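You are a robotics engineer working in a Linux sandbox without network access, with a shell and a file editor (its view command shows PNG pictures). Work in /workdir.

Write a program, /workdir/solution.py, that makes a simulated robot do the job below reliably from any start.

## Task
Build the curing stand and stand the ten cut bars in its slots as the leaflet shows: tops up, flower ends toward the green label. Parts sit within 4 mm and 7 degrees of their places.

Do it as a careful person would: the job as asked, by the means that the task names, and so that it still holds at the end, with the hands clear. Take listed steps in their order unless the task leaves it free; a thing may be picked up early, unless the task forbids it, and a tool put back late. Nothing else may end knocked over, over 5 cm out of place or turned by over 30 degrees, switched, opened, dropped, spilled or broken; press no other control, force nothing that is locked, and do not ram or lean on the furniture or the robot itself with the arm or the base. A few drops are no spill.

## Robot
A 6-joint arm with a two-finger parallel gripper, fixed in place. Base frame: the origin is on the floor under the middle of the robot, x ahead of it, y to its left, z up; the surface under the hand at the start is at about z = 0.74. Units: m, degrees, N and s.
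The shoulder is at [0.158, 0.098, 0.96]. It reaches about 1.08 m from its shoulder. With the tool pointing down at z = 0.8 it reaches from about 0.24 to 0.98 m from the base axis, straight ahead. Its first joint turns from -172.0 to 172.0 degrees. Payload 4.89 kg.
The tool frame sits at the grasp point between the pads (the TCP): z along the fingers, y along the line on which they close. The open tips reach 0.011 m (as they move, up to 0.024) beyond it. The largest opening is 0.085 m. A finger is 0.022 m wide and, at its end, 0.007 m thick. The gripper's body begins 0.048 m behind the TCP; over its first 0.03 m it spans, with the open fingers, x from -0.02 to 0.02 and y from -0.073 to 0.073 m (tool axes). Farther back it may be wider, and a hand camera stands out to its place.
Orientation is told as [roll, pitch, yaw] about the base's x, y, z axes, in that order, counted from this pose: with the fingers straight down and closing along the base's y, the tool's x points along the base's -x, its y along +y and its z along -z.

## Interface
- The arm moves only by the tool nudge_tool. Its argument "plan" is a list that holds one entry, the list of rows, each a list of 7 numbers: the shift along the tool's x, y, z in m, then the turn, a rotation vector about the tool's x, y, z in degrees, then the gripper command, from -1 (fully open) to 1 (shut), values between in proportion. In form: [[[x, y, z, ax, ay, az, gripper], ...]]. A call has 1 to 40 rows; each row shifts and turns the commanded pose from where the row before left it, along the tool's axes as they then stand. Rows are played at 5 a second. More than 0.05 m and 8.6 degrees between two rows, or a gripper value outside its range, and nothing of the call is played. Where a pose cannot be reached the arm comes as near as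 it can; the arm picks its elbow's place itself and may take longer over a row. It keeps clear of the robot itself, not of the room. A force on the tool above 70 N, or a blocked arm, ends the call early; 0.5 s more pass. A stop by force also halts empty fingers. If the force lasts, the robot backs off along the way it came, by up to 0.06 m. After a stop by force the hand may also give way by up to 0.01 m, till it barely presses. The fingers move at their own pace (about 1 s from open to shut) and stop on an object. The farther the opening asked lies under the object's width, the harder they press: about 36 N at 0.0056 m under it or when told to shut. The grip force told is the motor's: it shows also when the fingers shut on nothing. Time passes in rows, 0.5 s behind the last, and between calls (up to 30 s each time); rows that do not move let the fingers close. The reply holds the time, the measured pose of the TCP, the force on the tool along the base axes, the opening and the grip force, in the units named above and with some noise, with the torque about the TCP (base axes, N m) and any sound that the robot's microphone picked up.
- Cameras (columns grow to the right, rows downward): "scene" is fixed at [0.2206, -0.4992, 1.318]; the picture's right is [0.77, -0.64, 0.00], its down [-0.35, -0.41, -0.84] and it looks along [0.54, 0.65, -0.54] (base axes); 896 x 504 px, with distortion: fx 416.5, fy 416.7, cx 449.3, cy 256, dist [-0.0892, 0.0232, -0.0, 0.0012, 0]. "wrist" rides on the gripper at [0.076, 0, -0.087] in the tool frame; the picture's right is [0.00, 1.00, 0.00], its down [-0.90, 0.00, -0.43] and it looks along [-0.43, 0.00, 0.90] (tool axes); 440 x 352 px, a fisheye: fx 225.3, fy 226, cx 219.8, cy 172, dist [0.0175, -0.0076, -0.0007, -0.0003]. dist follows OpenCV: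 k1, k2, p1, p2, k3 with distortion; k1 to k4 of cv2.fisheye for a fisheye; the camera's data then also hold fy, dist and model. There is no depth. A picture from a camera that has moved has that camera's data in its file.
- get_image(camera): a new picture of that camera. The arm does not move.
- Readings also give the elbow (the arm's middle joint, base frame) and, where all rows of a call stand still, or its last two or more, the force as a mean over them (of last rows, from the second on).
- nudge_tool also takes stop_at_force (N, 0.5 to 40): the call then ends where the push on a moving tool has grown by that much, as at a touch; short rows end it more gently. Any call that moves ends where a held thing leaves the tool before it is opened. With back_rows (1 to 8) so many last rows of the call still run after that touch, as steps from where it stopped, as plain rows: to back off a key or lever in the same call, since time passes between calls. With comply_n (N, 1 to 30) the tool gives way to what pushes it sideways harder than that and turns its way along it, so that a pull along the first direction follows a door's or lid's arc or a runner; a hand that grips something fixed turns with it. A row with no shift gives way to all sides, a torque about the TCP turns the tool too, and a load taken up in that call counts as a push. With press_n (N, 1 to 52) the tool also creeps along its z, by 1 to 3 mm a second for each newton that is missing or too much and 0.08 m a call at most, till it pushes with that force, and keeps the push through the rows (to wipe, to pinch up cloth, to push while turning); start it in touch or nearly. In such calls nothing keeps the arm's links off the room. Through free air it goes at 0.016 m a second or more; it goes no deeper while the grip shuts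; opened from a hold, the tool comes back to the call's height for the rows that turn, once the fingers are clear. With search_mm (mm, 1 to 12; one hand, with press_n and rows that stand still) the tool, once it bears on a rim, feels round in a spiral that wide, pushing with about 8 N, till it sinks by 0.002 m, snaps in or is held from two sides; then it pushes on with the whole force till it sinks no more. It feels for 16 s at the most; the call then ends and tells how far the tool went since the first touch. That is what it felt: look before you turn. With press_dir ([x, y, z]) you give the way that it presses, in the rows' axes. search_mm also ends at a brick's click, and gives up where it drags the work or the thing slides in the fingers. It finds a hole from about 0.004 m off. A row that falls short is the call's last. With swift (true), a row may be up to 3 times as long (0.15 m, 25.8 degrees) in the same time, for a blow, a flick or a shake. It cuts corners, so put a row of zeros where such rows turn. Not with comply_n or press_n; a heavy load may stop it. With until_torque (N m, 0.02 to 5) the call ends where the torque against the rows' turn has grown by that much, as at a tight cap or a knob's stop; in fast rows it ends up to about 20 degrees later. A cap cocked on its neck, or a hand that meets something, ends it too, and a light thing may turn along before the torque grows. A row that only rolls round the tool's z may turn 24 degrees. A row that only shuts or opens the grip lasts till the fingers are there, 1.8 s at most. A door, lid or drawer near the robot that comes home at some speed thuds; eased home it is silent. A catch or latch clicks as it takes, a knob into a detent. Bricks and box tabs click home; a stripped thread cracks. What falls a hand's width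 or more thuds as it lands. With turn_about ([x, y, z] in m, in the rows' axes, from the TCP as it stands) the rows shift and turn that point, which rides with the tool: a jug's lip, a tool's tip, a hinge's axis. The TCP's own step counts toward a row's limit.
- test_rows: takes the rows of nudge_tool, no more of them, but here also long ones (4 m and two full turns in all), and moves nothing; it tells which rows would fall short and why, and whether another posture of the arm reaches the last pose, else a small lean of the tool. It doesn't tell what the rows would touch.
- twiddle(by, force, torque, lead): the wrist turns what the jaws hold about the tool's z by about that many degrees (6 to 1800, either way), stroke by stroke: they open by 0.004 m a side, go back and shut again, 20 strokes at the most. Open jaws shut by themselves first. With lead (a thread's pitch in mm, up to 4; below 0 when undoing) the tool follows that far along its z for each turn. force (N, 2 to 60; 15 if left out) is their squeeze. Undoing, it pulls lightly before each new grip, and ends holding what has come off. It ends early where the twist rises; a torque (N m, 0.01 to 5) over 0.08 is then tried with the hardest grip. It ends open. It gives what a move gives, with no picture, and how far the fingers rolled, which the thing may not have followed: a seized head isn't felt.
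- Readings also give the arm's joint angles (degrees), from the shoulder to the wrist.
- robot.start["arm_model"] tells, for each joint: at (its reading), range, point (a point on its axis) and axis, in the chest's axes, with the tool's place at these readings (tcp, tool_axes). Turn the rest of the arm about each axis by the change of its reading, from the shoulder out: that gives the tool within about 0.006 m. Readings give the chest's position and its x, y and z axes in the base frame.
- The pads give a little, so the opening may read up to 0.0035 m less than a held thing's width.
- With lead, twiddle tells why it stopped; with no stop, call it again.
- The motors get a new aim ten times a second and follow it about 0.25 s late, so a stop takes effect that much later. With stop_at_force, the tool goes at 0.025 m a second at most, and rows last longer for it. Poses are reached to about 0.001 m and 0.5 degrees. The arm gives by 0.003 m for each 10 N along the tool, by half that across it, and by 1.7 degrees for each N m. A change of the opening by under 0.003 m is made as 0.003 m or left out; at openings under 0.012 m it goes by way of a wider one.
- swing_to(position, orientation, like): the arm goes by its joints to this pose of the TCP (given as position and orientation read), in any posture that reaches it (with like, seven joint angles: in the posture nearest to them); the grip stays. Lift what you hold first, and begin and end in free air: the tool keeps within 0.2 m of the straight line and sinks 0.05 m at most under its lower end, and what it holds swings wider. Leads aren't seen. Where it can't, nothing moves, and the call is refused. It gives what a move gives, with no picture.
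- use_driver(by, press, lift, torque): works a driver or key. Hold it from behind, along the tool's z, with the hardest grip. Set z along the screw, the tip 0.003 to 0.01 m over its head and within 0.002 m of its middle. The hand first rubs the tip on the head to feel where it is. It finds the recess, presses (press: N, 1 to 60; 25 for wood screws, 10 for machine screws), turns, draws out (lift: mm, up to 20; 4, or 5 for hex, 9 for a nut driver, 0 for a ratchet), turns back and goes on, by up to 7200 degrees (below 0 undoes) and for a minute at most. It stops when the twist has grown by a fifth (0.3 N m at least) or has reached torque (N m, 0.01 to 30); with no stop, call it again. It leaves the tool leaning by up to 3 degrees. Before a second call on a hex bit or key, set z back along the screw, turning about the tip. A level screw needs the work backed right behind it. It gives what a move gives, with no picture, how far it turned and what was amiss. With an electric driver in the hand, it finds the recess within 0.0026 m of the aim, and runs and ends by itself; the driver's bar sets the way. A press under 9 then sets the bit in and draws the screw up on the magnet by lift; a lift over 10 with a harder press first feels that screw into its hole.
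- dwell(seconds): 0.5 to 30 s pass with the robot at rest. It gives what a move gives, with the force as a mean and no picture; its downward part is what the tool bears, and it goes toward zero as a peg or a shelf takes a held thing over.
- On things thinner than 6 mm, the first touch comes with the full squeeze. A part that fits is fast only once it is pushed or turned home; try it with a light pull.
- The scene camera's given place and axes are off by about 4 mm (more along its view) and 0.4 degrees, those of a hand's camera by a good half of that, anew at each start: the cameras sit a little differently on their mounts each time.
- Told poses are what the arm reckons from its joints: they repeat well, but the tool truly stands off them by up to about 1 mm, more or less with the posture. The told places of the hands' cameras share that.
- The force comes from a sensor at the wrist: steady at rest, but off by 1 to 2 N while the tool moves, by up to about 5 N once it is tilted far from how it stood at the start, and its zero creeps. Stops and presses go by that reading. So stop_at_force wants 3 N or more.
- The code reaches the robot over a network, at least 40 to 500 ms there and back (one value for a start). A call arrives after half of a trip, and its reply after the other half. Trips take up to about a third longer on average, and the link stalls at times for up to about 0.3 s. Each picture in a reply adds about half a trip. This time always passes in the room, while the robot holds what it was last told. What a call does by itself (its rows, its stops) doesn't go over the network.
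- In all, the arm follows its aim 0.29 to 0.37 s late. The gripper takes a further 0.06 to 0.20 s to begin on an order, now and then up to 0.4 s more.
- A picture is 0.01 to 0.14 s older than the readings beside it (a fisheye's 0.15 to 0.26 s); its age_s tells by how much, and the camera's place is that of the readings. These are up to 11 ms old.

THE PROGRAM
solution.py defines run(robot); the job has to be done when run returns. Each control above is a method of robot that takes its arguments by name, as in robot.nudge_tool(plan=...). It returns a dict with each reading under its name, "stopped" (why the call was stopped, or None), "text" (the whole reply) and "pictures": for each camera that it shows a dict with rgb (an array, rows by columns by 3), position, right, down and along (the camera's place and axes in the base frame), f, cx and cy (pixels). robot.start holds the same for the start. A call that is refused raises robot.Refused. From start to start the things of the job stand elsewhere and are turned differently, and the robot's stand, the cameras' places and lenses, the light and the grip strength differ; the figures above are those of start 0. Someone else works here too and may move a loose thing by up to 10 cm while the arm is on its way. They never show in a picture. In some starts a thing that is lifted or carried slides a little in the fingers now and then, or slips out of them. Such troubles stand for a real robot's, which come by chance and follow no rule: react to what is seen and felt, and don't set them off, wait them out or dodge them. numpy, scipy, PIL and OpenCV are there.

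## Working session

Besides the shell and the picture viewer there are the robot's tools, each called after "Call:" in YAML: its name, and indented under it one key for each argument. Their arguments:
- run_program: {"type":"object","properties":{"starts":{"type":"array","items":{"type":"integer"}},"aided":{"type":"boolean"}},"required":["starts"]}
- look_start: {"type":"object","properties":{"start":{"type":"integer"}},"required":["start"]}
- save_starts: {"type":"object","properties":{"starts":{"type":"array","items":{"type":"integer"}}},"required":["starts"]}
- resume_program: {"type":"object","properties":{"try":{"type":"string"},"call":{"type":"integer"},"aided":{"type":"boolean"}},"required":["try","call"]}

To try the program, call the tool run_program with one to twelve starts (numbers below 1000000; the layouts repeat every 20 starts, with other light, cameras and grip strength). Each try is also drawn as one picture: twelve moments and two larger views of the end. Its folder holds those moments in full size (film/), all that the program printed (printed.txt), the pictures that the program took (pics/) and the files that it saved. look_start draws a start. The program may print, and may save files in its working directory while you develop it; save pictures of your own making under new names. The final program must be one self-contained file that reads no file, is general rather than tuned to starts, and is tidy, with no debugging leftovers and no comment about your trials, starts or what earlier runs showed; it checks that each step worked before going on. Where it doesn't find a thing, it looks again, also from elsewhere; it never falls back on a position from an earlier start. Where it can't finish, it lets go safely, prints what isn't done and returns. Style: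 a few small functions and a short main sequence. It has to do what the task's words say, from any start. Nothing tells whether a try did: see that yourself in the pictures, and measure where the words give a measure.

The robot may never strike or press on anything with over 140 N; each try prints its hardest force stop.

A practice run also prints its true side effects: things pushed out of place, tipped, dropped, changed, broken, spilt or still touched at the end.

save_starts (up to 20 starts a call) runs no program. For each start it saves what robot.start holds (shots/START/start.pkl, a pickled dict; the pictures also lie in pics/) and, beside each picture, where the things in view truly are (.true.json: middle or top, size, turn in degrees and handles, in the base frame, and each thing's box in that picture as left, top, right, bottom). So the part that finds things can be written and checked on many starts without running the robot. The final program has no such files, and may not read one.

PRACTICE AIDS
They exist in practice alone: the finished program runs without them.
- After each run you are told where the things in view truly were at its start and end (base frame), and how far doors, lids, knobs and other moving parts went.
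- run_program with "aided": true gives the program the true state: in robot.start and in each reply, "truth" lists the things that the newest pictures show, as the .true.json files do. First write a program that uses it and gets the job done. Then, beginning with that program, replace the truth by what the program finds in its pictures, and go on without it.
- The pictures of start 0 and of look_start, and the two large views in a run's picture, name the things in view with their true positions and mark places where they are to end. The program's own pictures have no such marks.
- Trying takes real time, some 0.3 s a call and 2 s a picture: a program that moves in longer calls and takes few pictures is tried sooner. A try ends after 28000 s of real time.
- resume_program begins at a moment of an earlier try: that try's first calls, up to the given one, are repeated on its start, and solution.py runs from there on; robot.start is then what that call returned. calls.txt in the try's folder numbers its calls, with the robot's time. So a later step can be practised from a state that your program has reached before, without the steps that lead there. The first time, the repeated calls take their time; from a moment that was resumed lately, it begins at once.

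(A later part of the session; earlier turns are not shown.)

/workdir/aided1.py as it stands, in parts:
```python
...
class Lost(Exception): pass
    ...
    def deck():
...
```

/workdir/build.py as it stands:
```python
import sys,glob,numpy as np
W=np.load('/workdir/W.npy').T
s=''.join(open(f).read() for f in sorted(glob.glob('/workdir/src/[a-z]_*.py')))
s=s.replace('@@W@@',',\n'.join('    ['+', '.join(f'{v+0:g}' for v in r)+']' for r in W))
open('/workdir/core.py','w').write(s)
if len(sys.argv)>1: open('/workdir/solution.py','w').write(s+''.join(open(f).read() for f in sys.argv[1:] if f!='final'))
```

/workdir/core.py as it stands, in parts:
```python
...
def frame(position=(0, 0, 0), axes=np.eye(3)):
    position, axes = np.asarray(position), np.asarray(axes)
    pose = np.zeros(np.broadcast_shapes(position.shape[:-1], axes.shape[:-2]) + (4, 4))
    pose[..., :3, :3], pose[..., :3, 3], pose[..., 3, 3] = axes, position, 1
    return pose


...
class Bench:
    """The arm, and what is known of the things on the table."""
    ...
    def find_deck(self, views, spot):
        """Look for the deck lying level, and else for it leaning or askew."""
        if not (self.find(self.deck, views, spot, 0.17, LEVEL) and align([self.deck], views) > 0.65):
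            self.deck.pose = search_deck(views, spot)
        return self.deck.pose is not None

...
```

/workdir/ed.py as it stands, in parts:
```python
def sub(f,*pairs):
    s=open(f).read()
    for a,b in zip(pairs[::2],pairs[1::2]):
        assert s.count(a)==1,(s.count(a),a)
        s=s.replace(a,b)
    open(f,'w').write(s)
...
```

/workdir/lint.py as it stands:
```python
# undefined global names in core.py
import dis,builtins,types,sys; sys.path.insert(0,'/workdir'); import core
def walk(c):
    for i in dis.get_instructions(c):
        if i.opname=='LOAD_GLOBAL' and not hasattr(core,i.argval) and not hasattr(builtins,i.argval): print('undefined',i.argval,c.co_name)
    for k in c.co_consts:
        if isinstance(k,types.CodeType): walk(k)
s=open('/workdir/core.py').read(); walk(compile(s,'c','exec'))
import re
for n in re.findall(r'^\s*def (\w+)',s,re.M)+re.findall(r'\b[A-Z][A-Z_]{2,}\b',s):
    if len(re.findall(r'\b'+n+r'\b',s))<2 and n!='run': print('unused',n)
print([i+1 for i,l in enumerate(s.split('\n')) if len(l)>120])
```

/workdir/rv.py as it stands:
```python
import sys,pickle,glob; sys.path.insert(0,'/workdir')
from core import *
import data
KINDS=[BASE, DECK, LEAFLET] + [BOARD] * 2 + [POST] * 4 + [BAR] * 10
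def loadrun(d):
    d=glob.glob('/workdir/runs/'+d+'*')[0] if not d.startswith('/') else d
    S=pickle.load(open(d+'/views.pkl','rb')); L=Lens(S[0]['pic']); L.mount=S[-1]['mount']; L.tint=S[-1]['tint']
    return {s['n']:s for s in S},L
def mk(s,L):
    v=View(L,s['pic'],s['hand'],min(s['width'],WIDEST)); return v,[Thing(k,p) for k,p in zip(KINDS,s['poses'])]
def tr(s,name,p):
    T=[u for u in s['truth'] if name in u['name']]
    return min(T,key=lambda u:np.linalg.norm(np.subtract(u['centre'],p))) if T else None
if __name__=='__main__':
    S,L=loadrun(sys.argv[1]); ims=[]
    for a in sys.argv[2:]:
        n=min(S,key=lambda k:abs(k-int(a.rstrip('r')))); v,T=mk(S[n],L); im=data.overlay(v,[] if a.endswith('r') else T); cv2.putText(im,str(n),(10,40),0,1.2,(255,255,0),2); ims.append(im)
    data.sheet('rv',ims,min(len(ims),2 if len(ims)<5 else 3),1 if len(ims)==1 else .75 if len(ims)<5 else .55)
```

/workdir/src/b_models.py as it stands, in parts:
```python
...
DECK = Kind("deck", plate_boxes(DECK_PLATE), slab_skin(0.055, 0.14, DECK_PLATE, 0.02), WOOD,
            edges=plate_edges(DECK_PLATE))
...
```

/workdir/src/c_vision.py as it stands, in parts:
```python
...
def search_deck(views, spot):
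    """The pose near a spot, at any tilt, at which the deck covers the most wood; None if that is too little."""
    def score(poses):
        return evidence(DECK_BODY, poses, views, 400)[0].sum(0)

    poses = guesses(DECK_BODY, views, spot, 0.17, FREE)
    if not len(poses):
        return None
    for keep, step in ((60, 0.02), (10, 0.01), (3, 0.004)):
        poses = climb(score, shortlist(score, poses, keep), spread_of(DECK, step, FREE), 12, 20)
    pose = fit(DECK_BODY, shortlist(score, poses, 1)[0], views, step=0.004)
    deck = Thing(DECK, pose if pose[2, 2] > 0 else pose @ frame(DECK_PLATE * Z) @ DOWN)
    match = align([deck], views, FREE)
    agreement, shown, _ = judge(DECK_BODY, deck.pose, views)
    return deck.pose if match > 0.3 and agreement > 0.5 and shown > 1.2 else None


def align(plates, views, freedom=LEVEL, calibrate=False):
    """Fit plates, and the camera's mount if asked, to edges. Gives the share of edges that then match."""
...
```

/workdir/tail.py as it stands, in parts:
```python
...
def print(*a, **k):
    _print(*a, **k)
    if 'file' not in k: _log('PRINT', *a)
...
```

```bash
cd /workdir && cat src/e_main.py | tail -n +271; cat decktest.py; cat chaos4.py
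```

```text
        focus(views, None, self.known())
        self.walls, spots = read_table(views, self.known())
        views += self.orbit((self.base.pose + self.deck.pose)[:3, 3] / 2, swing)
        self.calibrate(views)
        self.focus(views, self.leaflet)
        self.leaflet.pose = fit(LEAFLET, self.leaflet.pose, views, LEVEL, step=0.007)
        if judge(LEAFLET, self.leaflet.pose, views)[0] < 0.3:
            raise Trouble("the leaflet does not match its model")
        self.spots = spots
        self.take_stock(sorted((board.pose for board in self.things[3:5]), key=lambda pose: -pose[1, 3]))


# ---------------------------------------------------------------- choosing the next move

WAITING = {BAR: [np.eye(4), turn("y", [90, -90]), turn("x", [90, -90])], POST: [turn("y", 90)], DECK: [np.eye(4)]}


def rest_places(bench, thing, rests):
    """Roomy places nearby where a part can wait, lying in one of these ways with its top toward the robot."""
    on_board = mesh(np.linspace(-0.07, 0.02, 5), np.linspace(-0.09, 0.09, 9), BOARD_PLATE)
    others, radius = bench.known(thing), 0.07 + 0.01 * thing.waits
    spots = np.concatenate([bench.spots] + [carry(board.pose, on_board) for board in others if board.kind is BOARD])
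    crowding = (np.minimum(clearance(spots[:, None] + radius * Z, radius, others), 0)
                + 5 * np.minimum(clearance(spots[:, None] + mesh(*[(-0.04, 0, 0.04)] * 2, 0.005), 0.005, others), 0))
    order = np.argsort(np.linalg.norm(spots - thing.pose[:3, 3], axis=1) - 12 * crowding)
    poses = (turn("z", range(0, 360, 15))[:, None] @ rests).reshape(-1, 4, 4)
    poses[:, 2, 3] = -carry(poses, thing.kind.shell)[..., 2].min(1)
    for spot in spots[order[[0, 3, 10, 25, 50, 89]]]:
        yield frame(spot) @ poses[poses[:, :3, 2] @ unit(spot * (1, 1, 0)) < 0.01]


def gap(thing, other):
    return box_distance(carry(inverse(other.pose) @ thing.pose, thing.kind.shell), other.kind.boxes).min()


def astray(bench, thing):
    """Whether a loose part got away or lies over a plate."""
    plates = inverse([plate.pose for plate in bench.known() if plate.kind in (BASE, DECK)])
    footprints = np.abs(carry(plates @ thing.pose, thing.kind.shell))
    return thing.fallen or bool(bench.roofed if thing.kind is DECK else (footprints < (0.055, 0.14, 1)).all(-1).any())


def candidates(bench, kind):
    """The parts worth moving: one that has gone astray or else the next one due, then those around it."""
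    def order(thing):
        x, y, _ = (inverse(bench.base.pose) @ thing.pose)[:3, 3]
        return (0, abs(thing.pose[2, 2])) if astray(bench, thing) else (1, np.hypot(x, y) + 0.4 * (y > 0.2))

    seated = bench.seated()
    movable = [t for t in bench.known(*bench.roofed) if t.kind in (BAR, POST) or t.kind is DECK and t not in seated]
    loose = sorted((t for t in movable if t not in seated and (t.kind is kind or astray(bench, t))), key=order)
    blockers = [t for t in movable if loose and t not in loose and t.waits < 2 and gap(loose[0], t) < 0.06]
    return loose[:1] + sorted(loose[1:] + blockers, key=lambda thing: gap(loose[0], thing))


def destinations(bench, thing, goals):
    """Sets of places to try for a part, each with its plate: the goals first, then places to wait."""
    def order(goal):
        return abs(goal[1, 3] - thing.pose[1, 3]) - goal[0, 3]

    for goal in sorted(goals, key=order, reverse=thing.kind is BAR):
        yield goal[None], bench.deck if goal[2, 3] > TABLE + 0.13 else bench.base
    for rests in WAITING[thing.kind] if thing.waits < 6 else ():
        for places in rest_places(bench, thing, rests):
            yield places, None


def plan_transfer(bench, thing, goals, variety):
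    """The first plan for a part that has clear routes, and the plate on which it ends; or None."""
    others = bench.known(thing)
    for ends, plate in destinations(bench, thing, goals):
        strays = bench.known(thing, plate, bench.base, *bench.seated()) if plate else others
        ends = ends[clearance(carry(raised(ends, 0.006), thing.kind.shell), 0.004, strays) > 0]
        for plan in plans(thing, ends, others, variety) if len(ends) else ():
            start, end = plan.start @ plan.grasp, raised(plan.goal @ plan.grasp, POISE)
            load, opening = cargo(thing.kind, plan.grasp, start), min(bench.arm.opening, plan.grip.opening)
            if (route(start, end, plan.grip.width, others, load)
                    and route(bench.arm.aim, backed(start, HOVER), opening, bench.known())):
                return plan, plate
    return None


def plan_shove(bench, post):
    """Tool poses that push a lying post by one end toward the open, with the back of a finger; or None."""
    others, leans, strokes = bench.known(post), turn("zxy", [0, 180], [0, 20, -20], [0, 15, -15]), []
    for end, side, slant in itertools.product((1, -1), (1, -1), (0.6, 0.3, 0.15, 0)):
        tip, ahead = carry(post.pose, 0.064 * end * Z)[0], unit(-end * post.pose[:3, 2] * (1, 1, 0))
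        aside = side * np.cross(Z, ahead)
        points = tip + 0.007 * aside - 0.002 * Z + [-0.021 * ahead, -0.006 * ahead, 0.05 * (ahead + slant * aside)]
        hands = frame(axes=np.c_[np.cross(ahead, Z), ahead, Z]) @ leans @ DOWN
        gain = 2 * slant + 150 * clearance((tip + 0.17 * ahead + 0.025 * Z)[None], 0.03, others)
        strokes += [(frame(points) @ hand @ frame(-tip_reach(NEARLY_SHUT) * Z), gain) for hand in hands]
    ways, gains = map(np.array, zip(*strokes))
    costs = strain(ways, NEARLY_SHUT, NEARLY_SHUT, others, (HOVER / 2, HOVER)).max(1) - gains
    return ways[costs.argmin()] if np.isfinite(costs.min()) else None


# ---------------------------------------------------------------- handling

NUDGES = sorted(0.0025 * mesh(range(-3, 4), range(-2, 3), 0), key=lambda step: np.hypot(step[0], 1.6 * step[1]))[:19]


def pick(bench, thing, plan):
    """Check that a part is still there, take it, and give the tool's pose in the part's frame."""
    arm, name = bench.arm, thing.kind.name
    arm.grip(min(arm.opening, plan.grip.opening))
    bench.travel(backed(plan.start @ plan.grasp, HOVER))
    arm.grip(plan.grip.opening)
    views, seen = [bench.look()], Thing(thing.kind, plan.start)
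    bench.focus(views, thing)
    if thing.kind is DECK:
        there = align([seen], views) > 0.5
    else:
        seen.pose = fit(thing.kind, plan.start, views, FREE, 0.01)
        there = judge(thing.kind, seen.pose, views)[0] > 0.1
    if not there or apart(seen.pose, plan.start)[0] > 0.004:
        raise Trouble(f"the {name} is not where it was")
    pose = (seen.pose if thing.kind is DECK else plan.start) @ plan.grasp
    if arm.move(pose, step=0.005, touch=6) and arm.pose[2, 3] > pose[2, 3] + 0.003:
        raise Trouble(f"the fingers met something on the way to the {name}")
    reached = (plan.grasp @ inverse(pose) @ arm.pose)[:3, 3]
    arm.grip(0)
    if not -0.005 < arm.width - plan.grip.width < 0.003:
        raise Trouble(f"the fingers did not close on the {name}")
    return frame(reached * (1 - np.abs(plan.grasp[:3, 1])), plan.grasp[:3, :3])


def aim_again(bench, thing, goal, grasp, before, plate):
    """Look whether the part has slid in the fingers or the plate has moved; give the goal and grasp as they now are."""
    view, closing = bench.look(), np.abs(grasp[:3, 1])
    hand = inverse(view.camera) @ bench.arm.pose
    thing.pose = view.camera @ track(thing.kind, hand @ inverse(grasp), before, view, np.r_[1 - closing, closing])
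    if thing.kind is POST:
        bench.focus([view], thing)
        thing.pose = bench.arm.pose @ inverse(grasp)
        slid, turned = (fit(POST, thing.pose, [view], np.array([0, 0, 1, 0, free, 0]), 0.002) for free in (0, 1))
        thing.pose = turned if apart(turned, thing.pose)[1] > 8 else slid
    if plate and thing.kind is not DECK:
        bench.focus([view], plate)
        seen, place_on_plate = Thing(plate.kind, plate.pose), inverse(plate.pose) @ goal
        match = align([seen], [view])
        if match < 0.28:
            raise Trouble(f"the {plate.kind.name} is not where it was")
        if match > 0.8:
            shift(bench.seated() + [bench.base], plate, seen.pose)
            goal = plate.pose @ place_on_plate
    return goal, inverse(thing.pose) @ bench.arm.pose


def lower(arm, thing, goal, grasp, nudges):
    """Lower the held part, with each nudge in turn, till it rests at its full depth. Tenons get a second push."""
    for nudge in nudges:
        seat = goal @ frame(nudge) @ grasp
        arm.move(raised(seat, 0.021), step=0.01)
        for _ in range(1 if thing.kind is BAR else 2):
            arm.move(raised(seat, -0.008), step=0.0025, touch=5)
            if arm.pose[2, 3] < seat[2, 3] + (0.004 if thing.kind is DECK else 0.006):
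                thing.pose = goal
                return
    raise Trouble(f"the {thing.kind.name} does not go down")


def place(bench, thing, plan, grasp, plate):
    """Carry the held part to its goal and seat it; put it back if that fails."""
    before = bench.look()
    try:
        bench.travel(raised(plan.goal @ grasp, POISE), thing, grasp)
        goal, held = aim_again(bench, thing, plan.goal, grasp, before, plate)
        lower(bench.arm, thing, goal, held, NUDGES if plate else NUDGES[:1])
    except Trouble:
        if bench.arm.holding():
            bench.travel(raised(plan.start @ grasp, POISE), thing, grasp)
            stood_in_hole = thing.kind is POST and plan.start[2, 2] > 0.99
            start, held = aim_again(bench, thing, plan.start, grasp, before, None)
            lower(bench.arm, thing, start, held, NUDGES[:9 if stood_in_hole else 1])
        raise


def let_go(arm, opening):
    arm.grip(opening)
    ways = frame(np.outer([0.055, 0.04, 0.02, 0], Z)) @ arm.aim
    arm.move(ways[np.argmax(posture(ways, 0.004)[0])], step=0.015)


def transfer(bench, thing, plan, plate):
    """Pick and place a part. If that fails, leave it resting on something and forget where it is."""
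    arm = bench.arm
    try:
        place(bench, thing, plan, pick(bench, thing, plan), plate)
    except Trouble:
        thing.pose, thing.fallen = None, True
        if arm.holding():
            with contextlib.suppress(Trouble):
                arm.move(raised(arm.aim, TABLE - arm.aim[2, 3]), step=0.003, touch=4)
        let_go(arm, max(plan.grip.opening, round(min(arm.width + 0.004, WIDEST), 3)))
        raise
    thing.waits, thing.fallen = thing.waits + (not plate), False
    let_go(arm, release_opening(plan.grip))


def shove(bench, post, way):
    post.waits += 1
    bench.arm.grip(NEARLY_SHUT)
    bench.travel(raised(way[0], HOVER))
    bench.arm.move(*way, step=0.002, touch=5)
    post.pose = None
    let_go(bench.arm, NEARLY_SHUT)
    bench.take_stock(way[-1:])


def advance(bench, setbacks):
    """Make the next move toward the first open step. Inspect the stand after each step and each stray part."""
    _, kind, goals = bench.open_steps()[0]
    for thing in candidates(bench, kind):
        due = thing.kind is kind and thing not in bench.seated() and not (kind is DECK and bench.roofed)
        if found := plan_transfer(bench, thing, goals if due else [], 0.3 * setbacks):
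            rescued = astray(bench, thing)
            transfer(bench, thing, *found)
            if rescued or len(goals) == 1 and thing in bench.seated():
                bench.take_stock([bench.base.pose])
            return
        lying = thing.kind is POST and abs(thing.pose[2, 2]) < 0.5
        if lying and thing.waits < 4 and (way := plan_shove(bench, thing)) is not None:
            shove(bench, thing, way)
            return
    raise Trouble(f"no {kind.name} can be taken")


def run(robot):
    bench, setbacks, undone = Bench(robot), 0, ["everything"]
    for _ in range(60):
        try:
            if bench.spots is None:
                bench.first_look(-10 * setbacks)
            elif setbacks:
                bench.take_stock([bench.arm.pose, bench.base.pose], 10 - 10 * setbacks, afresh=setbacks in (3, 5))
            undone = [f"{name} ({len(goals)} missing)" for name, _, goals in bench.open_steps()]
            if not undone:
                break
            advance(bench, setbacks)
            setbacks = 0
        except Trouble as trouble:
            print(f"Looking again: {trouble}")
            setbacks += 1
            if setbacks == 6:
                break
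    print("Not done: " + ", ".join(undone) if undone else "The stand is built and holds all ten bars.")
from rv import *
import re,time
from multiprocessing import Pool
def one(a):
    s,o=a; d='/workdir/runs/'+s; S,L=loadrun(d); m=re.search(r'\[(\d+) \d+\] PRINT Looking again: test drop',open(d+'/log.txt').read()); n=int(m[1]) if m else 0
    ks=[k for k in sorted(S) if k>n]; V=[mk(S[k],L)[0] for k in ks[o:o+4]]
    class R: start=dict(position=[.6,0,1.05],orientation=[0,0,0],grip_width=.085,pictures=dict(wrist=S[ks[0]]['pic']))
    b=Bench(R); b.lens=L; b.orbit=lambda *a:V; b.spots=mesh(np.arange(.45,.8,.02),np.arange(-.5,.5,.02),TABLE)
    for t,p in zip(b.things,S[ks[0]]['poses']): t.pose=p
    b.deck.pose=None; b.deck.fallen=True; t0=time.time(); b.survey(b.base.pose[:3,3]); dt=time.time()-t0
    dk=tr(S[ks[o]],'deck',Z); out='%s/%d true tilt %s %.0fs '%(s[4:],o,dk['tilt'],dt)
    if b.deck.pose is None: return out+'none'
    b.focus(V,b.deck); out+='err %s tilt %.0f m %.2f j %s seated %d missing %d '%(np.int32((carry(b.deck.pose,.013*Z)[0]-dk['centre'])*1e3),np.degrees(np.arccos(b.deck.pose[2,2])),align([Thing(DECK,b.deck.pose)],V),np.round(judge(DECK_BODY,b.deck.pose,V)[:2],2),len(b.seated()),len(b.missing()))
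    try: name,kind,goals=b.open_steps()[0]
    except Trouble as e: return out+str(e)
    for t in candidates(b,kind):
        f=plan_transfer(b,t,goals if t.kind is kind and t not in b.seated() and not (kind is DECK and b.roofed) else [],.3); out+=t.kind.name+(':no ' if not f else ':goal' if f[1] else ':rest')
        if f: break
    return out
print('\n'.join(Pool(2).map(one,[(s,o) for s in ['039_start%d'%s for s in (1,3,5,9,12,14)]+['037_start1039'] for o in (0,4)],1)))

# test only: let the deck go part-way over the stand; stop once it is seated
_travel = Bench.travel
def _chaos(self, goal, held=None, grasp=None):
    arm = self.arm
    if held is self.deck and not _S.get('hit'):
        _S['hit'] = _S['n']; R = np.random.default_rng(int(self.robot.start['pictures']['wrist']['rgb'].sum()))
        way = route(arm.aim, goal, round(arm.width, 3), self.known(held), cargo(held.kind, grasp, arm.aim))
        u = R.uniform(.25, .98); Q = between(way[0], way[-2], .004); end = Q[int(u * len(Q))]
        P = np.array([arm.aim, *between(arm.aim, way[0], .025), way[0], *between(way[0], end, .025), end, end]); st = inverse(P[:-1]) @ P[1:]
        rows = np.c_[st[:, :3, 3], Rotation.from_matrix(st[:, :3, :3]).as_rotvec(degrees=True), np.ones(len(st))]
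        rows[-2:, 6] = 1 - 2 * (arm.width + .005) / WIDEST
        arm.note(self.robot.nudge_tool(plan=[rows.tolist()])); arm.aim = P[-1]; arm.opening = round(min(WIDEST, arm.width), 3)
        raise Trouble('test drop at %.2f' % u)
    if _S.get('hit') and _S['n'] > _S['hit'] + 260: raise RuntimeError('test over')
    _travel(self, goal, held, grasp)
Bench.travel = _chaos
_advance = advance
def advance(bench, setbacks):
    if bench.open_steps()[0][0] == 'upper bars': print('DECK SEATED'); bench.open_steps = lambda: []; return
    _advance(bench, setbacks)
```

```bash
cd /workdir && cat fl.py | head -30; ls runs | tail -30; python3 build.py; (time timeout 500 ./py boardtest.py | tail -5)
```

```text
from replay import *
for d in sorted(glob.glob('/workdir/runs/'+sys.argv[1]+'*')):
    r=d.split('/')[-1]; b=RB(r); b.first_look()
    pickle.dump(([t.pose for t in b.things],b.lens.mount,b.lens.tint,[w.pose for w in b.walls],b.spots,b.at),open(f'/tmp/fl_{r}.pkl','wb'))
    b.at=1; V=b.take(10); b.focus(V,b.leaflet); print(r[9:],'%.2f'%judge(LEAFLET,b.leaflet.pose,V)[0],end='; ',flush=True)
033_start7
034_start1033
034_start1034
034_start1035
034_start1036
034_start1037
034_start1038
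034_start1039
034_start1040
034_start1041
034_start1042
035_start1039
036_start1039
037_start1039
038_start1
038_start12
038_start14
038_start16
038_start3
038_start5
038_start8
038_start9
039_start1
039_start12
039_start14
039_start16
039_start3
039_start5
039_start8
039_start9Traceback (most recent call last):
  File "/workdir/boardtest.py", line 9, in <module>
    if int(r[:3])>=15 and 'resum' not in open(d+'/calls.txt').read() and r[:3] not in('018','019','021'): R.setdefault(r.split('start')[1],r)
                                         ~~~~^^^^^^^^^^^^^^^^
FileNotFoundError: [Errno 2] No such file or directory: '/workdir/runs/038_start1/calls.txt'

real	0m1.269s
user	0m0.668s
sys	0m0.218s
```

```bash
cd /workdir && sed -i 's/if int(r\[:3\])>=15 and/if 15<=int(r[:3])<=33 and/' boardtest.py && (time timeout 560 ./py boardtest.py | tail -30)
```

```text
real	9m20.018s
user	0m0.530s
sys	0m0.114s
```

```bash
cd /workdir && pkill -f boardtest; cat boardtest.py; ps aux --sort=-%cpu | head -5
```

```text
# finding bars/posts on the boards, on the saved pictures of all runs
from replay import *
from plantest import mkbench
from multiprocessing import Pool
import os
R={}
for d in sorted(glob.glob('/workdir/runs/0*_start*')):
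    r=d.split('/')[-1]
    if 15<=int(r[:3])<=33 and 'resum' not in open(d+'/calls.txt').read() and r[:3] not in('018','019','021'): R.setdefault(r.split('start')[1],r)
RUNS=[r for r in R.values() if r!='017_start7']
def pre(r):
    f=f'/tmp/pre_{r}.pkl'; b=RB(r)
    if not os.path.exists(f):
        b.take_stock=lambda *a:0; b.first_look(); pickle.dump(([t.pose for t in b.things],b.lens.mount,b.lens.tint,[w.pose for w in b.walls],b.spots,b.at),open(f,'wb'))
    P,b.lens.mount,b.lens.tint,W,b.spots,b.at=pickle.load(open(f,'rb'))
    for t,p in zip(b.things,P): t.pose=p
    b.walls=[Thing(WALL,w) for w in W]; return b
def one(a):
    r,seed=a; b=pre(r); core.RANDOM=np.random.default_rng(seed); T=mkbench(int(r.split('start')[1])%20); t0=time.process_time()
    for s in sorted((t.pose[:3,3] for t in b.things[3:5]),key=lambda s:-s[1]): b.survey(s)
    E=[]
    for u in T.things[5:]:
        c=[t.pose for t in b.known() if t.kind is u.kind]; p=min(c,key=lambda p:apart(u.pose,p)[0]) if c else np.eye(4)
        E.append([*(p-u.pose)[:3,3]*1e3,*(Rotation.from_matrix(p[:3,:3]@u.pose[:3,:3].T).as_rotvec(degrees=True) if u.kind is BAR else [*np.degrees(p[:2,2]),0])])
    return np.array(E),time.process_time()-t0
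def bench(runs=None,seeds=(1,)):
    J=[(r,s) for r in runs or RUNS for s in seeds]
    with Pool(2) as P: O=P.map(one,J,1)
    ok=[np.abs(E[:,:3]).max()<5 and np.abs(E[:,3:]).max()<8 for E,_ in O]; G=np.array([E for (E,_),k in zip(O,ok) if k])
    print(sum(ok),'of',len(J),'bad',[j[0][9:] for j,k in zip(J,ok) if not k],'%.0fs'%np.mean([t for _,t in O]))
    if len(G): E=G[:,4:].reshape(-1,6); print('  mean',np.round(E.mean(0),1),'sd',np.round(E.std(0),2),'max',np.round(np.abs(E).max(0),1),flush=True)
if __name__=='__main__': bench(seeds=[int(a) for a in sys.argv[1:]] or (1,))
USER       PID %CPU %MEM    VSZ   RSS TTY      STAT START   TIME COMMAND
root         1  0.3  0.3  66360 13896 ?        S<Ll  2026   4:37 /process_api --firecracker-init --addr 0.0.0.0:2024 --max-ws-buffer-size 32768 --block-local-connections --log-vsock-port 5002 --control-vsock-port 5001 --listen-vsock-port 2024 --tcp-readiness-only --auth-required
root     10863  0.2  0.0      0     0 ?        I     2026   0:50 [kdamond.0]
root        43  0.0  0.0      0     0 ?        SN    2026   0:11 [khugepaged]
```

```bash
cd /workdir; ls /tmp/pre_* | wc -l; python3 build.py final && ./py lint.py; free -m
```

```text
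46
unused TCP
unused INTER_CUBIC
[]
               total        used        free      shared  buff/cache   available
Mem:            3984         419        3473          13         327        3564
Swap:              0           0           0
```

Call:
run_program:
  starts: [1043]

```text
start 1043: the program ran to its end; ended at 605 s after 268 calls; force stops 0; side effects: none; picture: runs/040_start1043/film.png
truly, at the start (base frame, m): curing stand base middle [0.653, 0.023, 0.756], turned -96.0 degrees; upper deck middle [0.485, 0.009, 0.753], turned -89.0 degrees; cut soap bar middle [0.529, 0.421, 0.788], turned -85.0 degrees; cut soap bar middle [0.533, 0.372, 0.788], turned -85.0 degrees; cut soap bar middle [0.537, 0.322, 0.788], turned -85.0 degrees; cut soap bar middle [0.542, 0.272, 0.788], turned -85.0 degrees; cut soap bar middle [0.546, 0.222, 0.788], turned -85.0 degrees; stand post middle [0.642, 0.371, 0.815], turned -85.0 degrees; stand post middle [0.649, 0.291, 0.815], turned -85.0 degrees; cut soap bar middle [0.556, -0.191, 0.788], turned -99.0 degrees; cut soap bar middle [0.548, -0.241, 0.788], turned -99.0 degrees; cut soap bar middle [0.541, -0.29, 0.788], turned -99.0 degrees; cut soap bar middle [0.533, -0.34, 0.788], turned -99.0 degrees; cut soap bar middle [0.525, -0.389, 0.788], turned -99.0 degrees; stand post middle [0.654, -0.268, 0.815], turned -99.0 degrees; stand post middle [0.641, -0.347, 0.815], turned -99.0 degrees
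truly, at the end (base frame, m): curing stand base middle [0.654, 0.023, 0.756], turned -96.0 degrees; upper deck middle [0.654, 0.023, 0.871], turned -96.0 degrees; cut soap bar middle [0.658, 0.068, 0.908], turned -96.0 degrees; cut soap bar middle [0.654, 0.023, 0.908], turned -96.0 degrees; cut soap bar middle [0.649, -0.022, 0.908], turned -96.0 degrees; cut soap bar middle [0.643, -0.066, 0.908], turned -96.0 degrees; cut soap bar middle [0.645, -0.066, 0.796], turned -96.0 degrees; stand post middle [0.626, 0.155, 0.808], turned -164.0 degrees; stand post middle [0.709, 0.146, 0.808], turned -80.0 degrees; cut soap bar middle [0.662, 0.113, 0.796], turned -97.0 degrees; cut soap bar middle [0.658, 0.069, 0.796], turned -96.0 degrees; cut soap bar middle [0.654, 0.023, 0.796], turned -96.0 degrees; cut soap bar middle [0.649, -0.022, 0.796], turned -96.0 degrees; cut soap bar middle [0.663, 0.113, 0.908], turned -96.0 degrees; stand post middle [0.683, -0.108, 0.808], turned -111.0 degrees; stand post middle [0.599, -0.099, 0.808], turned -118.0 degrees
Looking again: stopped in row 25: the held thing left the tool; the commanded pose is now the measured one
The stand is built and holds all ten bars.
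```

```bash
cd /workdir && cp solution.py final_v5.py && cp -r src src_bak8 && cat > t3.py <<'EOF'
from rv import *
import core
d='/workdir/runs/037_start1039'; S,L=loadrun(d)
ks=[k for k in sorted(S) if k>0]
for o in (0,4):
    V=[mk(S[k],L)[0] for k in ks[o:o+4]]
    class R: start=dict(position=[.6,0,1.05],orientation=[0,0,0],grip_width=.085,pictures=dict(wrist=S[ks[0]]['pic']))
    b=Bench(R); b.lens=L
    for t,p in zip(b.things,S[ks[0]]['poses']): t.pose=p
    print([t.pose is None for t in b.things], [round(t.pose[2,3],3) for t in b.things if t.pose is not None])
    b.deck.pose=None
    _j=core.judge; _a=core.align
    def j(*a): r=_j(*a); print('judge',np.round(r,2), np.round(a[1][:3,3],3), np.degrees(np.arccos(a[1][2,2])).round(1)); return r
    def al(*a,**k): r=_a(*a,**k); print('align',round(r,2)); return r
    core.judge=j; core.align=al
    print(b.find_deck(V,b.base.pose[:3,3]), tr(S[ks[o]],'deck',Z))
    core.judge=_j; core.align=_a
EOF
timeout 300 ./py t3.py
```

```text
[False, False, False, False, False, False, False, False, False, False, True, False, False, False, False, False, False, False, False] [np.float64(0.74), np.float64(0.858), np.float64(0.74), np.float64(0.74), np.float64(0.74), np.float64(0.808), np.float64(0.808), np.float64(0.808), np.float64(0.808), np.float64(0.908), np.float64(0.908), np.float64(0.789), np.float64(0.908), np.float64(0.796), np.float64(0.796), np.float64(0.796), np.float64(0.796), np.float64(0.796)]
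align 0.27
align 0.87
judge [0.65 1.14 4.  ] [ 0.725 -0.072  0.846] 6.2
False {'name': 'upper deck', 'centre': [0.724, -0.07, 0.859], 'size': [0.28, 0.11, 0.026], 'yaw': -91.0, 'tilt': 6, 'foot_top_z': [0.831, 0.887]}
[False, False, False, False, False, False, False, False, False, False, True, False, False, False, False, False, False, False, False] [np.float64(0.74), np.float64(0.858), np.float64(0.74), np.float64(0.74), np.float64(0.74), np.float64(0.808), np.float64(0.808), np.float64(0.808), np.float64(0.808), np.float64(0.908), np.float64(0.908), np.float64(0.789), np.float64(0.908), np.float64(0.796), np.float64(0.796), np.float64(0.796), np.float64(0.796), np.float64(0.796)]
align 0.11
align 0.38
judge [0.6  1.25 3.  ] [ 0.729 -0.072  0.848] 6.8
True {'name': 'upper deck', 'centre': [0.724, -0.07, 0.859], 'size': [0.28, 0.11, 0.026], 'yaw': -91.0, 'tilt': 6, 'foot_top_z': [0.831, 0.887]}
```

```bash
cd /workdir && cat ed.py && cat > t1.py <<'EOF'
from ed import *
sub(C,"return deck.pose if match > 0.3 and agreement > 0.5 and shown > 1.2 else None","return deck.pose if agreement > 0.5 and match > (0.3 if shown > 1.2 else 0.7) else None")
EOF
python3 t1.py && python3 build.py tail.py chaos4.py && cat odd.sh
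```

```text
def sub(f,*pairs):
    s=open(f).read()
    for a,b in zip(pairs[::2],pairs[1::2]):
        assert s.count(a)==1,(s.count(a),a)
        s=s.replace(a,b)
    open(f,'w').write(s)
def cut(f,a,b,new):
    s=open(f).read(); i=s.index(a); j=s.index(b,i+1) if b else len(s)
    open(f,'w').write(s[:i]+new+s[j:])
A,B,C,D,E=['/workdir/src/'+n+'.py' for n in ('a_base','b_models','c_vision','d_plan','e_main')]
#!/bin/bash
# only the unusual lines of the summary
/workdir/py /workdir/sm.py $1 | sed 's/<FOUND/<F/g; s/!\([0-9]*\) test drop//; s/DROP at/D/' | grep -E '==|<|!|\*|dz.*dz|dz-?[4-9]|dz1[0-9]| (78|74|67) .* w[67]' | grep -vE '^[0-9]+ deck 78 [^<]*dz-?[0-2]\.[0-9]$' | cut -c1-${2:-190}
```

Call:
run_program:
  starts: [3,9,12,14]
  aided: true

```text
start 3: the program ran to its end; ended at 1016 s after 430 calls; force stops 0; side effects: cut bar is still touched; picture: runs/041_start3/film.png
truly, at the start (base frame, m): curing stand base middle [0.653, 0.023, 0.756], turned -96.0 degrees; upper deck middle [0.485, 0.009, 0.753], turned -89.0 degrees; cut soap bar middle [0.529, 0.421, 0.788], turned -85.0 degrees; cut soap bar middle [0.533, 0.372, 0.788], turned -85.0 degrees; cut soap bar middle [0.537, 0.322, 0.788], turned -85.0 degrees; cut soap bar middle [0.542, 0.272, 0.788], turned -85.0 degrees; cut soap bar middle [0.546, 0.222, 0.788], turned -85.0 degrees; stand post middle [0.642, 0.371, 0.815], turned -85.0 degrees; stand post middle [0.649, 0.291, 0.815], turned -85.0 degrees; cut soap bar middle [0.556, -0.191, 0.788], turned -99.0 degrees; cut soap bar middle [0.548, -0.241, 0.788], turned -99.0 degrees; cut soap bar middle [0.541, -0.29, 0.788], turned -99.0 degrees; cut soap bar middle [0.533, -0.34, 0.788], turned -99.0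 degrees; cut soap bar middle [0.525, -0.389, 0.788], turned -99.0 degrees; stand post middle [0.654, -0.268, 0.815], turned -99.0 degrees; stand post middle [0.641, -0.347, 0.815], turned -99.0 degrees
truly, at the end (base frame, m): curing stand base middle [0.653, 0.023, 0.756], turned -96.0 degrees; upper deck middle [0.771, 0.007, 0.766], turned -92.0 degrees; cut soap bar middle [0.542, 0.272, 0.788], turned -85.0 degrees; cut soap bar middle [0.429, -0.129, 0.778], turned -135.0 degrees; stand post middle [0.624, 0.154, 0.808], turned -61.0 degrees; stand post middle [0.75, 0.269, 0.748], turned -45.0 degrees; cut soap bar middle [0.663, 0.113, 0.796], turned -95.0 degrees; cut soap bar middle [0.645, -0.067, 0.796], turned -95.0 degrees; cut soap bar middle [0.509, -0.069, 0.778], turned -120.0 degrees; cut soap bar middle [0.429, 0.11, 0.778], turned -90.0 degrees; cut soap bar middle [0.525, -0.389, 0.788], turned -99.0 degrees; stand post middle [0.741, -0.074, 0.748], turned 160.0 degrees; stand post middle [0.599, -0.1, 0.808], turned -119.0 degrees; bar board middle [0.573, -0.295, 0.752], turned -99.0 degrees; curing stand leaflet middle [0.921, -0.004, 0.873], turned -93.0 degrees; bar board middle [0.571, 0.325, 0.752], turned -85.0 degrees
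Looking again: test drop at 0.79
                                  ^^^^^^^^^^^^^^^^^^^^^^^^^^^^^^^
RuntimeError: test over

start 9: the program ran to its end; ended at 762 s after 341 calls; force stops 0; side effects: none; picture: runs/041_start9/film.png
truly, at the start (base frame, m): curing stand base middle [0.757, -0.001, 0.756], turned -94.0 degrees; upper deck middle [0.583, 0.02, 0.753], turned -84.0 degrees; cut soap bar middle [0.658, 0.429, 0.788], turned -86.0 degrees; cut soap bar middle [0.662, 0.379, 0.788], turned -86.0 degrees; cut soap bar middle [0.666, 0.329, 0.788], turned -86.0 degrees; cut soap bar middle [0.669, 0.279, 0.788], turned -86.0 degrees; cut soap bar middle [0.673, 0.229, 0.788], turned -86.0 degrees; stand post middle [0.77, 0.377, 0.815], turned -86.0 degrees; stand post middle [0.776, 0.297, 0.815], turned -86.0 degrees; cut soap bar middle [0.637, -0.195, 0.788], turned -90.0 degrees; cut soap bar middle [0.637, -0.245, 0.788], turned -90.0 degrees; cut soap bar middle [0.637, -0.295, 0.788], turned -90.0 degrees; cut soap bar middle [0.637, -0.345, 0.788], turned -90.0 degrees; cut soap bar middle [0.637, -0.395, 0.788], turned -90.0 degrees; stand post middle [0.745, -0.255, 0.815], turned -90.0 degrees; stand post middle [0.745, -0.335, 0.815], turned -90.0 degrees
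truly, at the end (base frame, m): curing stand base middle [0.757, -0.003, 0.756], turned -94.0 degrees; upper deck middle [0.748, -0.004, 0.859], turned -93.0 degrees; cut soap bar middle [0.659, 0.428, 0.788], turned -86.0 degrees; cut soap bar middle [0.662, 0.378, 0.788], turned -86.0 degrees; cut soap bar middle [0.666, 0.328, 0.788], turned -86.0 degrees; cut soap bar middle [0.669, 0.278, 0.788], turned -86.0 degrees; cut soap bar middle [0.673, 0.228, 0.788], turned -86.0 degrees; stand post middle [0.718, 0.127, 0.808], turned -150.0 degrees; stand post middle [0.811, 0.122, 0.808], turned -82.0 degrees; cut soap bar middle [0.761, 0.087, 0.796], turned -93.0 degrees; cut soap bar middle [0.758, 0.042, 0.796], turned -94.0 degrees; cut soap bar middle [0.756, -0.003, 0.796], turned -93.0 degrees; cut soap bar middle [0.752, -0.048, 0.796], turned -94.0 degrees; cut soap bar middle [0.75, -0.093, 0.796], turned -94.0 degrees; stand post middle [0.795, -0.133, 0.808], turned -105.0 degrees; stand post middle [0.702, -0.128, 0.808], turned -105.0 degrees
Looking again: test drop at 0.79
Looking again: the deck does not go down
Looking again: the deck does not go down
Looking again: the deck is not where it was
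Looking again: the deck does not go down
Looking again: the deck does not go down
Not done: upper deck (1 missing), upper bars (5 missing)

start 12: the program ran to its end; ended at 565 s after 275 calls; force stops 0; side effects: none; picture: runs/041_start12/film.png
truly, at the start (base frame, m): curing stand base middle [0.704, 0.058, 0.756], turned -86.0 degrees; upper deck middle [0.528, 0.07, 0.753], turned -92.0 degrees; cut soap bar middle [0.625, 0.471, 0.788], turned -96.0 degrees; cut soap bar middle [0.62, 0.422, 0.788], turned -96.0 degrees; cut soap bar middle [0.615, 0.372, 0.788], turned -96.0 degrees; cut soap bar middle [0.609, 0.322, 0.788], turned -96.0 degrees; cut soap bar middle [0.604, 0.273, 0.788], turned -96.0 degrees; stand post middle [0.726, 0.4, 0.815], turned -96.0 degrees; stand post middle [0.718, 0.321, 0.815], turned -96.0 degrees; cut soap bar middle [0.593, -0.139, 0.788], turned -92.0 degrees; cut soap bar middle [0.592, -0.189, 0.788], turned -92.0 degrees; cut soap bar middle [0.59, -0.239, 0.788], turned -92.0 degrees; cut soap bar middle [0.588, -0.289, 0.788], turned -92.0 degrees; cut soap bar middle [0.586, -0.339, 0.788], turned -92.0 degrees; stand post middle [0.699, -0.203, 0.815], turned -92.0 degrees; stand post middle [0.696, -0.283, 0.815], turned -92.0 degrees
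truly, at the end (base frame, m): curing stand base middle [0.705, 0.061, 0.756], turned -86.0 degrees; upper deck middle [0.706, 0.061, 0.871], turned -86.0 degrees; cut soap bar middle [0.625, 0.472, 0.788], turned -96.0 degrees; cut soap bar middle [0.62, 0.422, 0.788], turned -96.0 degrees; cut soap bar middle [0.615, 0.372, 0.788], turned -96.0 degrees; cut soap bar middle [0.609, 0.322, 0.788], turned -96.0 degrees; cut soap bar middle [0.604, 0.273, 0.788], turned -96.0 degrees; stand post middle [0.655, 0.186, 0.808], turned -164.0 degrees; stand post middle [0.739, 0.192, 0.808], turned -53.0 degrees; cut soap bar middle [0.699, 0.152, 0.796], turned -86.0 degrees; cut soap bar middle [0.701, 0.107, 0.796], turned -86.0 degrees; cut soap bar middle [0.705, 0.062, 0.796], turned -86.0 degrees; cut soap bar middle [0.707, 0.017, 0.796], turned -86.0 degrees; cut soap bar middle [0.71, -0.028, 0.796], turned -86.0 degrees; stand post middle [0.672, -0.069, 0.808], turned -118.0 degrees; curing stand leaflet middle [0.916, 0.043, 0.873], turned -85.0 degrees
Looking again: test drop at 0.79
Looking again: the deck is not where it was
DECK SEATED
The stand is built and holds all ten bars.

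start 14: the program ran to its end; ended at 885 s after 388 calls; force stops 0; side effects: none; picture: runs/041_start14/film.png
truly, at the start (base frame, m): curing stand base middle [0.652, -0.104, 0.756], turned -90.0 degrees; upper deck middle [0.501, -0.096, 0.753], turned -83.0 degrees; cut soap bar middle [0.55, 0.328, 0.788], turned -99.0 degrees; cut soap bar middle [0.542, 0.278, 0.788], turned -99.0 degrees; cut soap bar middle [0.534, 0.229, 0.788], turned -99.0 degrees; cut soap bar middle [0.526, 0.179, 0.788], turned -99.0 degrees; cut soap bar middle [0.518, 0.13, 0.788], turned -99.0 degrees; stand post middle [0.647, 0.251, 0.815], turned -99.0 degrees; stand post middle [0.634, 0.172, 0.815], turned -99.0 degrees; cut soap bar middle [0.547, -0.292, 0.788], turned -91.0 degrees; cut soap bar middle [0.546, -0.342, 0.788], turned -91.0 degrees; cut soap bar middle [0.546, -0.392, 0.788], turned -91.0 degrees; cut soap bar middle [0.545, -0.442, 0.788], turned -91.0 degrees; cut soap bar middle [0.544, -0.492, 0.788], turned -91.0 degrees; stand post middle [0.654, -0.354, 0.815], turned -91.0 degrees; stand post middle [0.653, -0.434, 0.815], turned -91.0 degrees
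truly, at the end (base frame, m): curing stand base middle [0.654, -0.104, 0.756], turned -90.0 degrees; upper deck middle [0.653, -0.105, 0.871], turned -90.0 degrees; cut soap bar middle [0.55, 0.327, 0.788], turned -99.0 degrees; cut soap bar middle [0.542, 0.278, 0.788], turned -99.0 degrees; cut soap bar middle [0.534, 0.229, 0.788], turned -99.0 degrees; cut soap bar middle [0.526, 0.179, 0.788], turned -99.0 degrees; cut soap bar middle [0.518, 0.13, 0.788], turned -99.0 degrees; stand post middle [0.697, 0.023, 0.808], turned 134.0 degrees; stand post middle [0.613, 0.024, 0.808], turned 27.0 degrees; cut soap bar middle [0.653, -0.014, 0.796], turned -90.0 degrees; cut soap bar middle [0.653, -0.059, 0.796], turned -89.0 degrees; cut soap bar middle [0.653, -0.105, 0.796], turned -90.0 degrees; cut soap bar middle [0.653, -0.15, 0.796], turned -90.0 degrees; cut soap bar middle [0.653, -0.195, 0.796], turned -90.0 degrees; stand post middle [0.695, -0.233, 0.808], turned -102.0 degrees; stand post middle [0.611, -0.232, 0.808], turned -124.0 degrees
Looking again: stopped in row 5: the held thing left the tool; the commanded pose is now the measured one
Looking again: test drop at 0.87
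Looking again: the deck is not where it was
Looking again: the deck does not go down
DECK SEATED
The stand is built and holds all ten bars.
```

```bash
cd /workdir; for s in 3 9; do ./py sm.py 041_start$s | tail -n +10 | cut -c1-260 | head -40; done
```

```text
141 post 32 +0>+0 b.00(0.9 0.0) (1.3 1.1 0.1)t1 > (1.3 1.1 -0.0) r0.0 dz10.8 dz0.2
163 deck 78 +0>+0 d.97(0.9 -0.4) w63.1
  !172 test drop at 0.79 d.14(-30.3 0.7) <FOUND post(743 211 749) e(1.4 -0.5 1.2) tilt 90>
  181 survey [0.623 0.02 ] 13s missing ['post']
  189 survey [0.655 0.023] 7s missing ['post']
  209 survey [ 0.684 -0.585] 2s missing ['post'] <FOUND post(712 -714 970) e(113.0 -614.5 161.8) tilt 0> <NOPLAN 0s deck(772 7 766) e(1.1 -0.1 0.4) tilt 10/10.1 dyaw >
217 bar* 32 +0>+0 (2.9 0.3 0.1)t0 dz0.3 <NOPLAN 1s deck(772 7 766) e(1.1 -0.2 0.4) tilt 10/10.1 dyaw >
238 bar* 32 -5>-5 (0.8 -0.4 -0.6)t0 dz0.2 <NOPLAN 1s deck(772 7 766) e(1.0 -0.2 0.4) tilt 10/10.1 dyaw >
259 bar* 32 +1>+0 (1.3 -0.8 0.6)t1 dz0.3 <NOPLAN 1s deck(772 7 766) e(0.9 -0.2 0.4) tilt 10/10.1 dyaw >
280 bar* 32 +0>+0 (0.1 0.0 0.4)t0 dz0.1 <NOPLAN 2s deck(772 7 766) e(0.9 -0.2 0.4) tilt 10/10.1 dyaw >
301 bar* 40 +0>+0 (1.0 -0.6 0.2)t0 dz0.2 <NOPLAN 0s deck(772 7 766) e(0.8 -0.2 0.4) tilt 10/10.1 dyaw >
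322 post* 32 -4>+0 (1.6 1.5 1.9)t88 > (0.4 0.3 1.9) r-0.0 dz2.8 <NOPLAN 0s deck(772 7 766) e(0.8 -0.2 0.4) tilt 10/10.1 dyaw >
334 bar 40 +0>+0 b.96(1.1 -0.2) (1.3 0.1 -0.6)t0 dz0.1 <NOPLAN 0s deck(772 7 766) e(0.8 -0.2 0.4) tilt 10/10.1 dyaw >
346 bar* 40 +0>+0 (1.4 0.3 -0.4)t0 dz-0.4 <NOPLAN 3s deck(772 7 766) e(0.9 -0.2 0.4) tilt 10/10.1 dyaw >
367 bar 40 +2>+0 b.96(1.5 0.2) (0.9 0.0 0.9)t1 dz1.3 <NOPLAN 1s deck(772 7 766) e(0.9 -0.2 0.4) tilt 10/10.1 dyaw >
379 bar* 40 +0>+0 (0.4 0.2 0.6)t0 dz0.2 <NOPLAN 2s deck(772 7 766) e(0.8 -0.0 0.4) tilt 10/10.1 dyaw >
400 bar 40 +0>+0 b.96(1.1 0.0) (0.4 0.4 -0.3)t0 dz0.3 <NOPLAN 1s deck(772 7 766) e(0.8 -0.0 0.4) tilt 10/10.1 dyaw >
412 bar 40 -0>+0 b.90(1.5 -0.2) (0.4 0.2 2.1)t0 dz2.0 <NOPLAN 0s deck(772 7 766) e(0.8 -0.0 0.4) tilt 10/10.1 dyaw >
424 bar* 40 +0>+0 <Traceback (most recent call last):> <cpu 145>
146 post 32 +1>+0 b.97(-0.8 -1.5) (-1.1 1.0 0.7)t0 > (-1.1 1.0 0.6) r0.0 dz0.2
167 deck 78 +0>+0 d.98(-1.0 -0.5) w63.2
  !176 test drop at 0.79 d.29(-3.2 -1.0) d.54(-3.7 -0.9) d.55(-3.7 -1.0) d.54(-3.8 -0.9) d.55(-3.7 -1.0) d.54(-3.8 -0.9)
193 deck* 78 -11>+8 d.52(-3.2 -1.0) w63.2 (-2.1 -0.1 1.6)t8 dz8.2 dz6.4 (-0.7 -0.1 2.0)t24 dz16.7 dz16.9
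  !212 the deck does not go down d.30(-6.7 -0.4) d.54(-4.5 -1.4) d.53(-4.6 -1.4) d.55(-4.5 -1.4) d.53(-4.6 -1.4) d.55(-4.4 -1.4) d.58(-4.3 -1.3) d.58(-4.2 -1.3) d.58(-4.3 -1.3) d.58(-4.2 -1.3)
229 deck* 78 -4>+16 d.57(-3.8 -1.1) w63.2 (-3.8 -0.4 -0.4)t7 dz5.0 dz4.2 (-3.4 0.4 0.3)t25 dz3.1
  !247 the deck does not go down d.24(-15.7 -0.2) d.59(-4.2 -1.1) d.58(-4.1 -1.0) d.59(-4.2 -1.1) d.58(-4.1 -1.1) d.56(-3.7 -1.0) d.57(-3.9 -1.0) d.56(-3.7 -1.0) d.57(-3.8 -1.0)
264 deck* 78 +6>+26 d.48(-3.1 -1.0)
  !269 the deck is not where it was d.20(-14.7 -1.0)
286 deck* 78 -12>+8 d.59(-2.8 -1.5) w63.2 (-2.3 0.3 1.3)t7 dz6.4 dz5.3 (-0.7 0.5 2.2)t25 dz17.8 dz17.7
  !305 the deck does not go down d.23(-4.8 -0.8) d.56(-3.4 -0.5) d.57(-3.5 -0.6) d.57(-3.4 -0.6) d.57(-3.5 -0.6) d.57(-3.4 -0.5) d.59(-3.7 -0.7)
322 deck* 78 -12>+8 d.58(-2.7 -0.9) w63.2 (-1.3 0.4 1.6)t7 dz6.9 dz4.9 (-0.4 -0.4 1.7)t23 dz18.0 dz17.7
  !341 the deck does not go down
  !341 Not done: upper deck (1 missing), upper bars (5 missing) <cpu 92>
```

View /workdir/runs/041_start9/film.png

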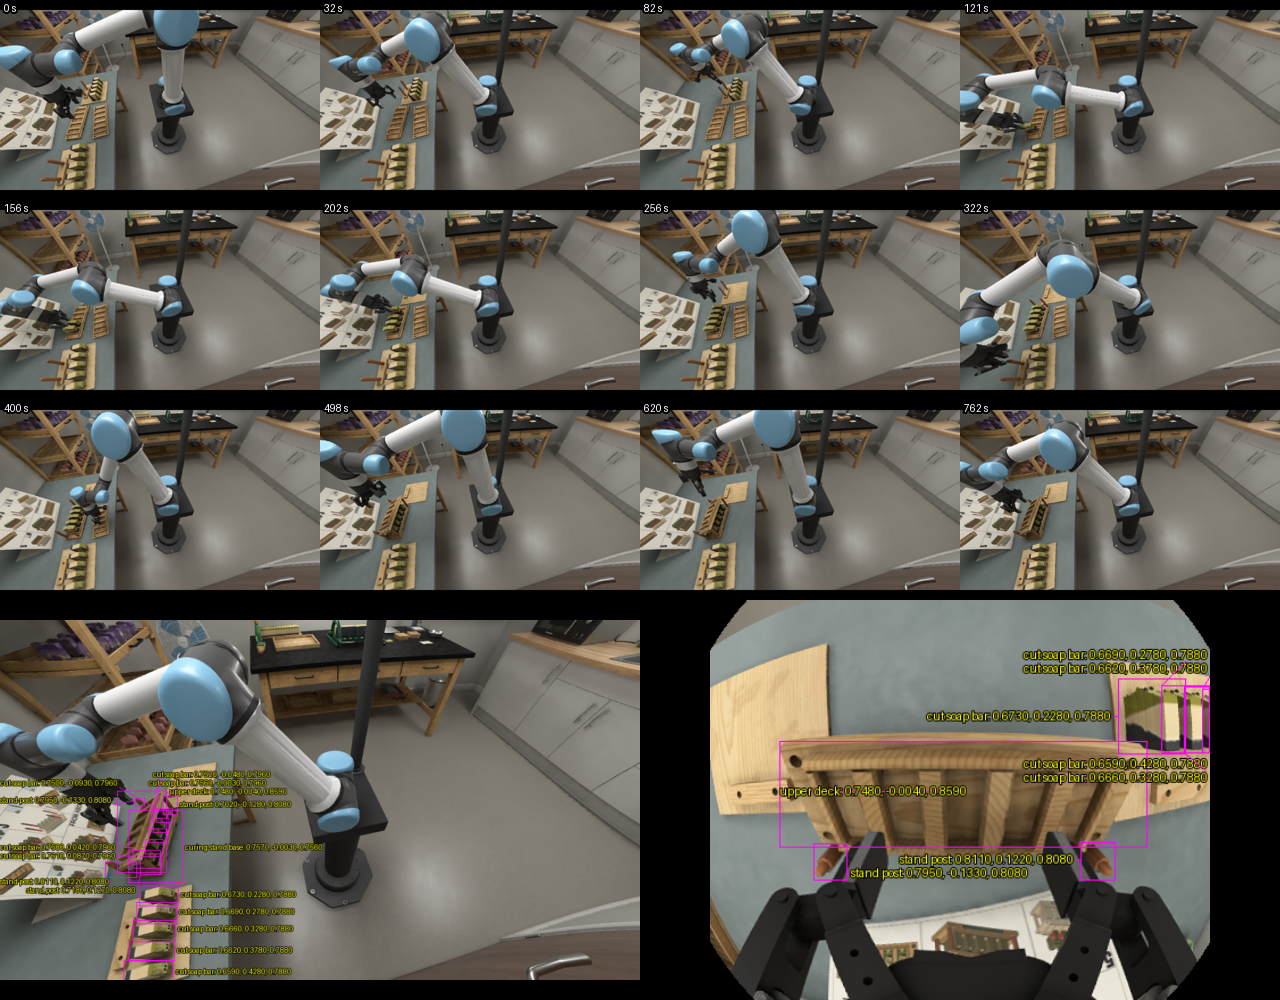

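```bash
cd /workdir && cat > t1.py <<'EOF'
from ed import *
sub(E,'''    for nudge in nudges:
        seat = goal @ frame(nudge) @ grasp
''','''    slack = 0.006 if thing.kind is not DECK else 0.004 if len(nudges) > 1 else 0.012
    for nudge in nudges:
        seat = goal @ frame(nudge) @ grasp
''',"seat[2, 3] + (0.004 if thing.kind is DECK else 0.006):","seat[2, 3] + slack:",
"there = align([seen], views) > 0.5","there = align([seen], views) > 0.4")
EOF
python3 t1.py && python3 build.py tail.py chaos4.py
```

```text
(no output)
```

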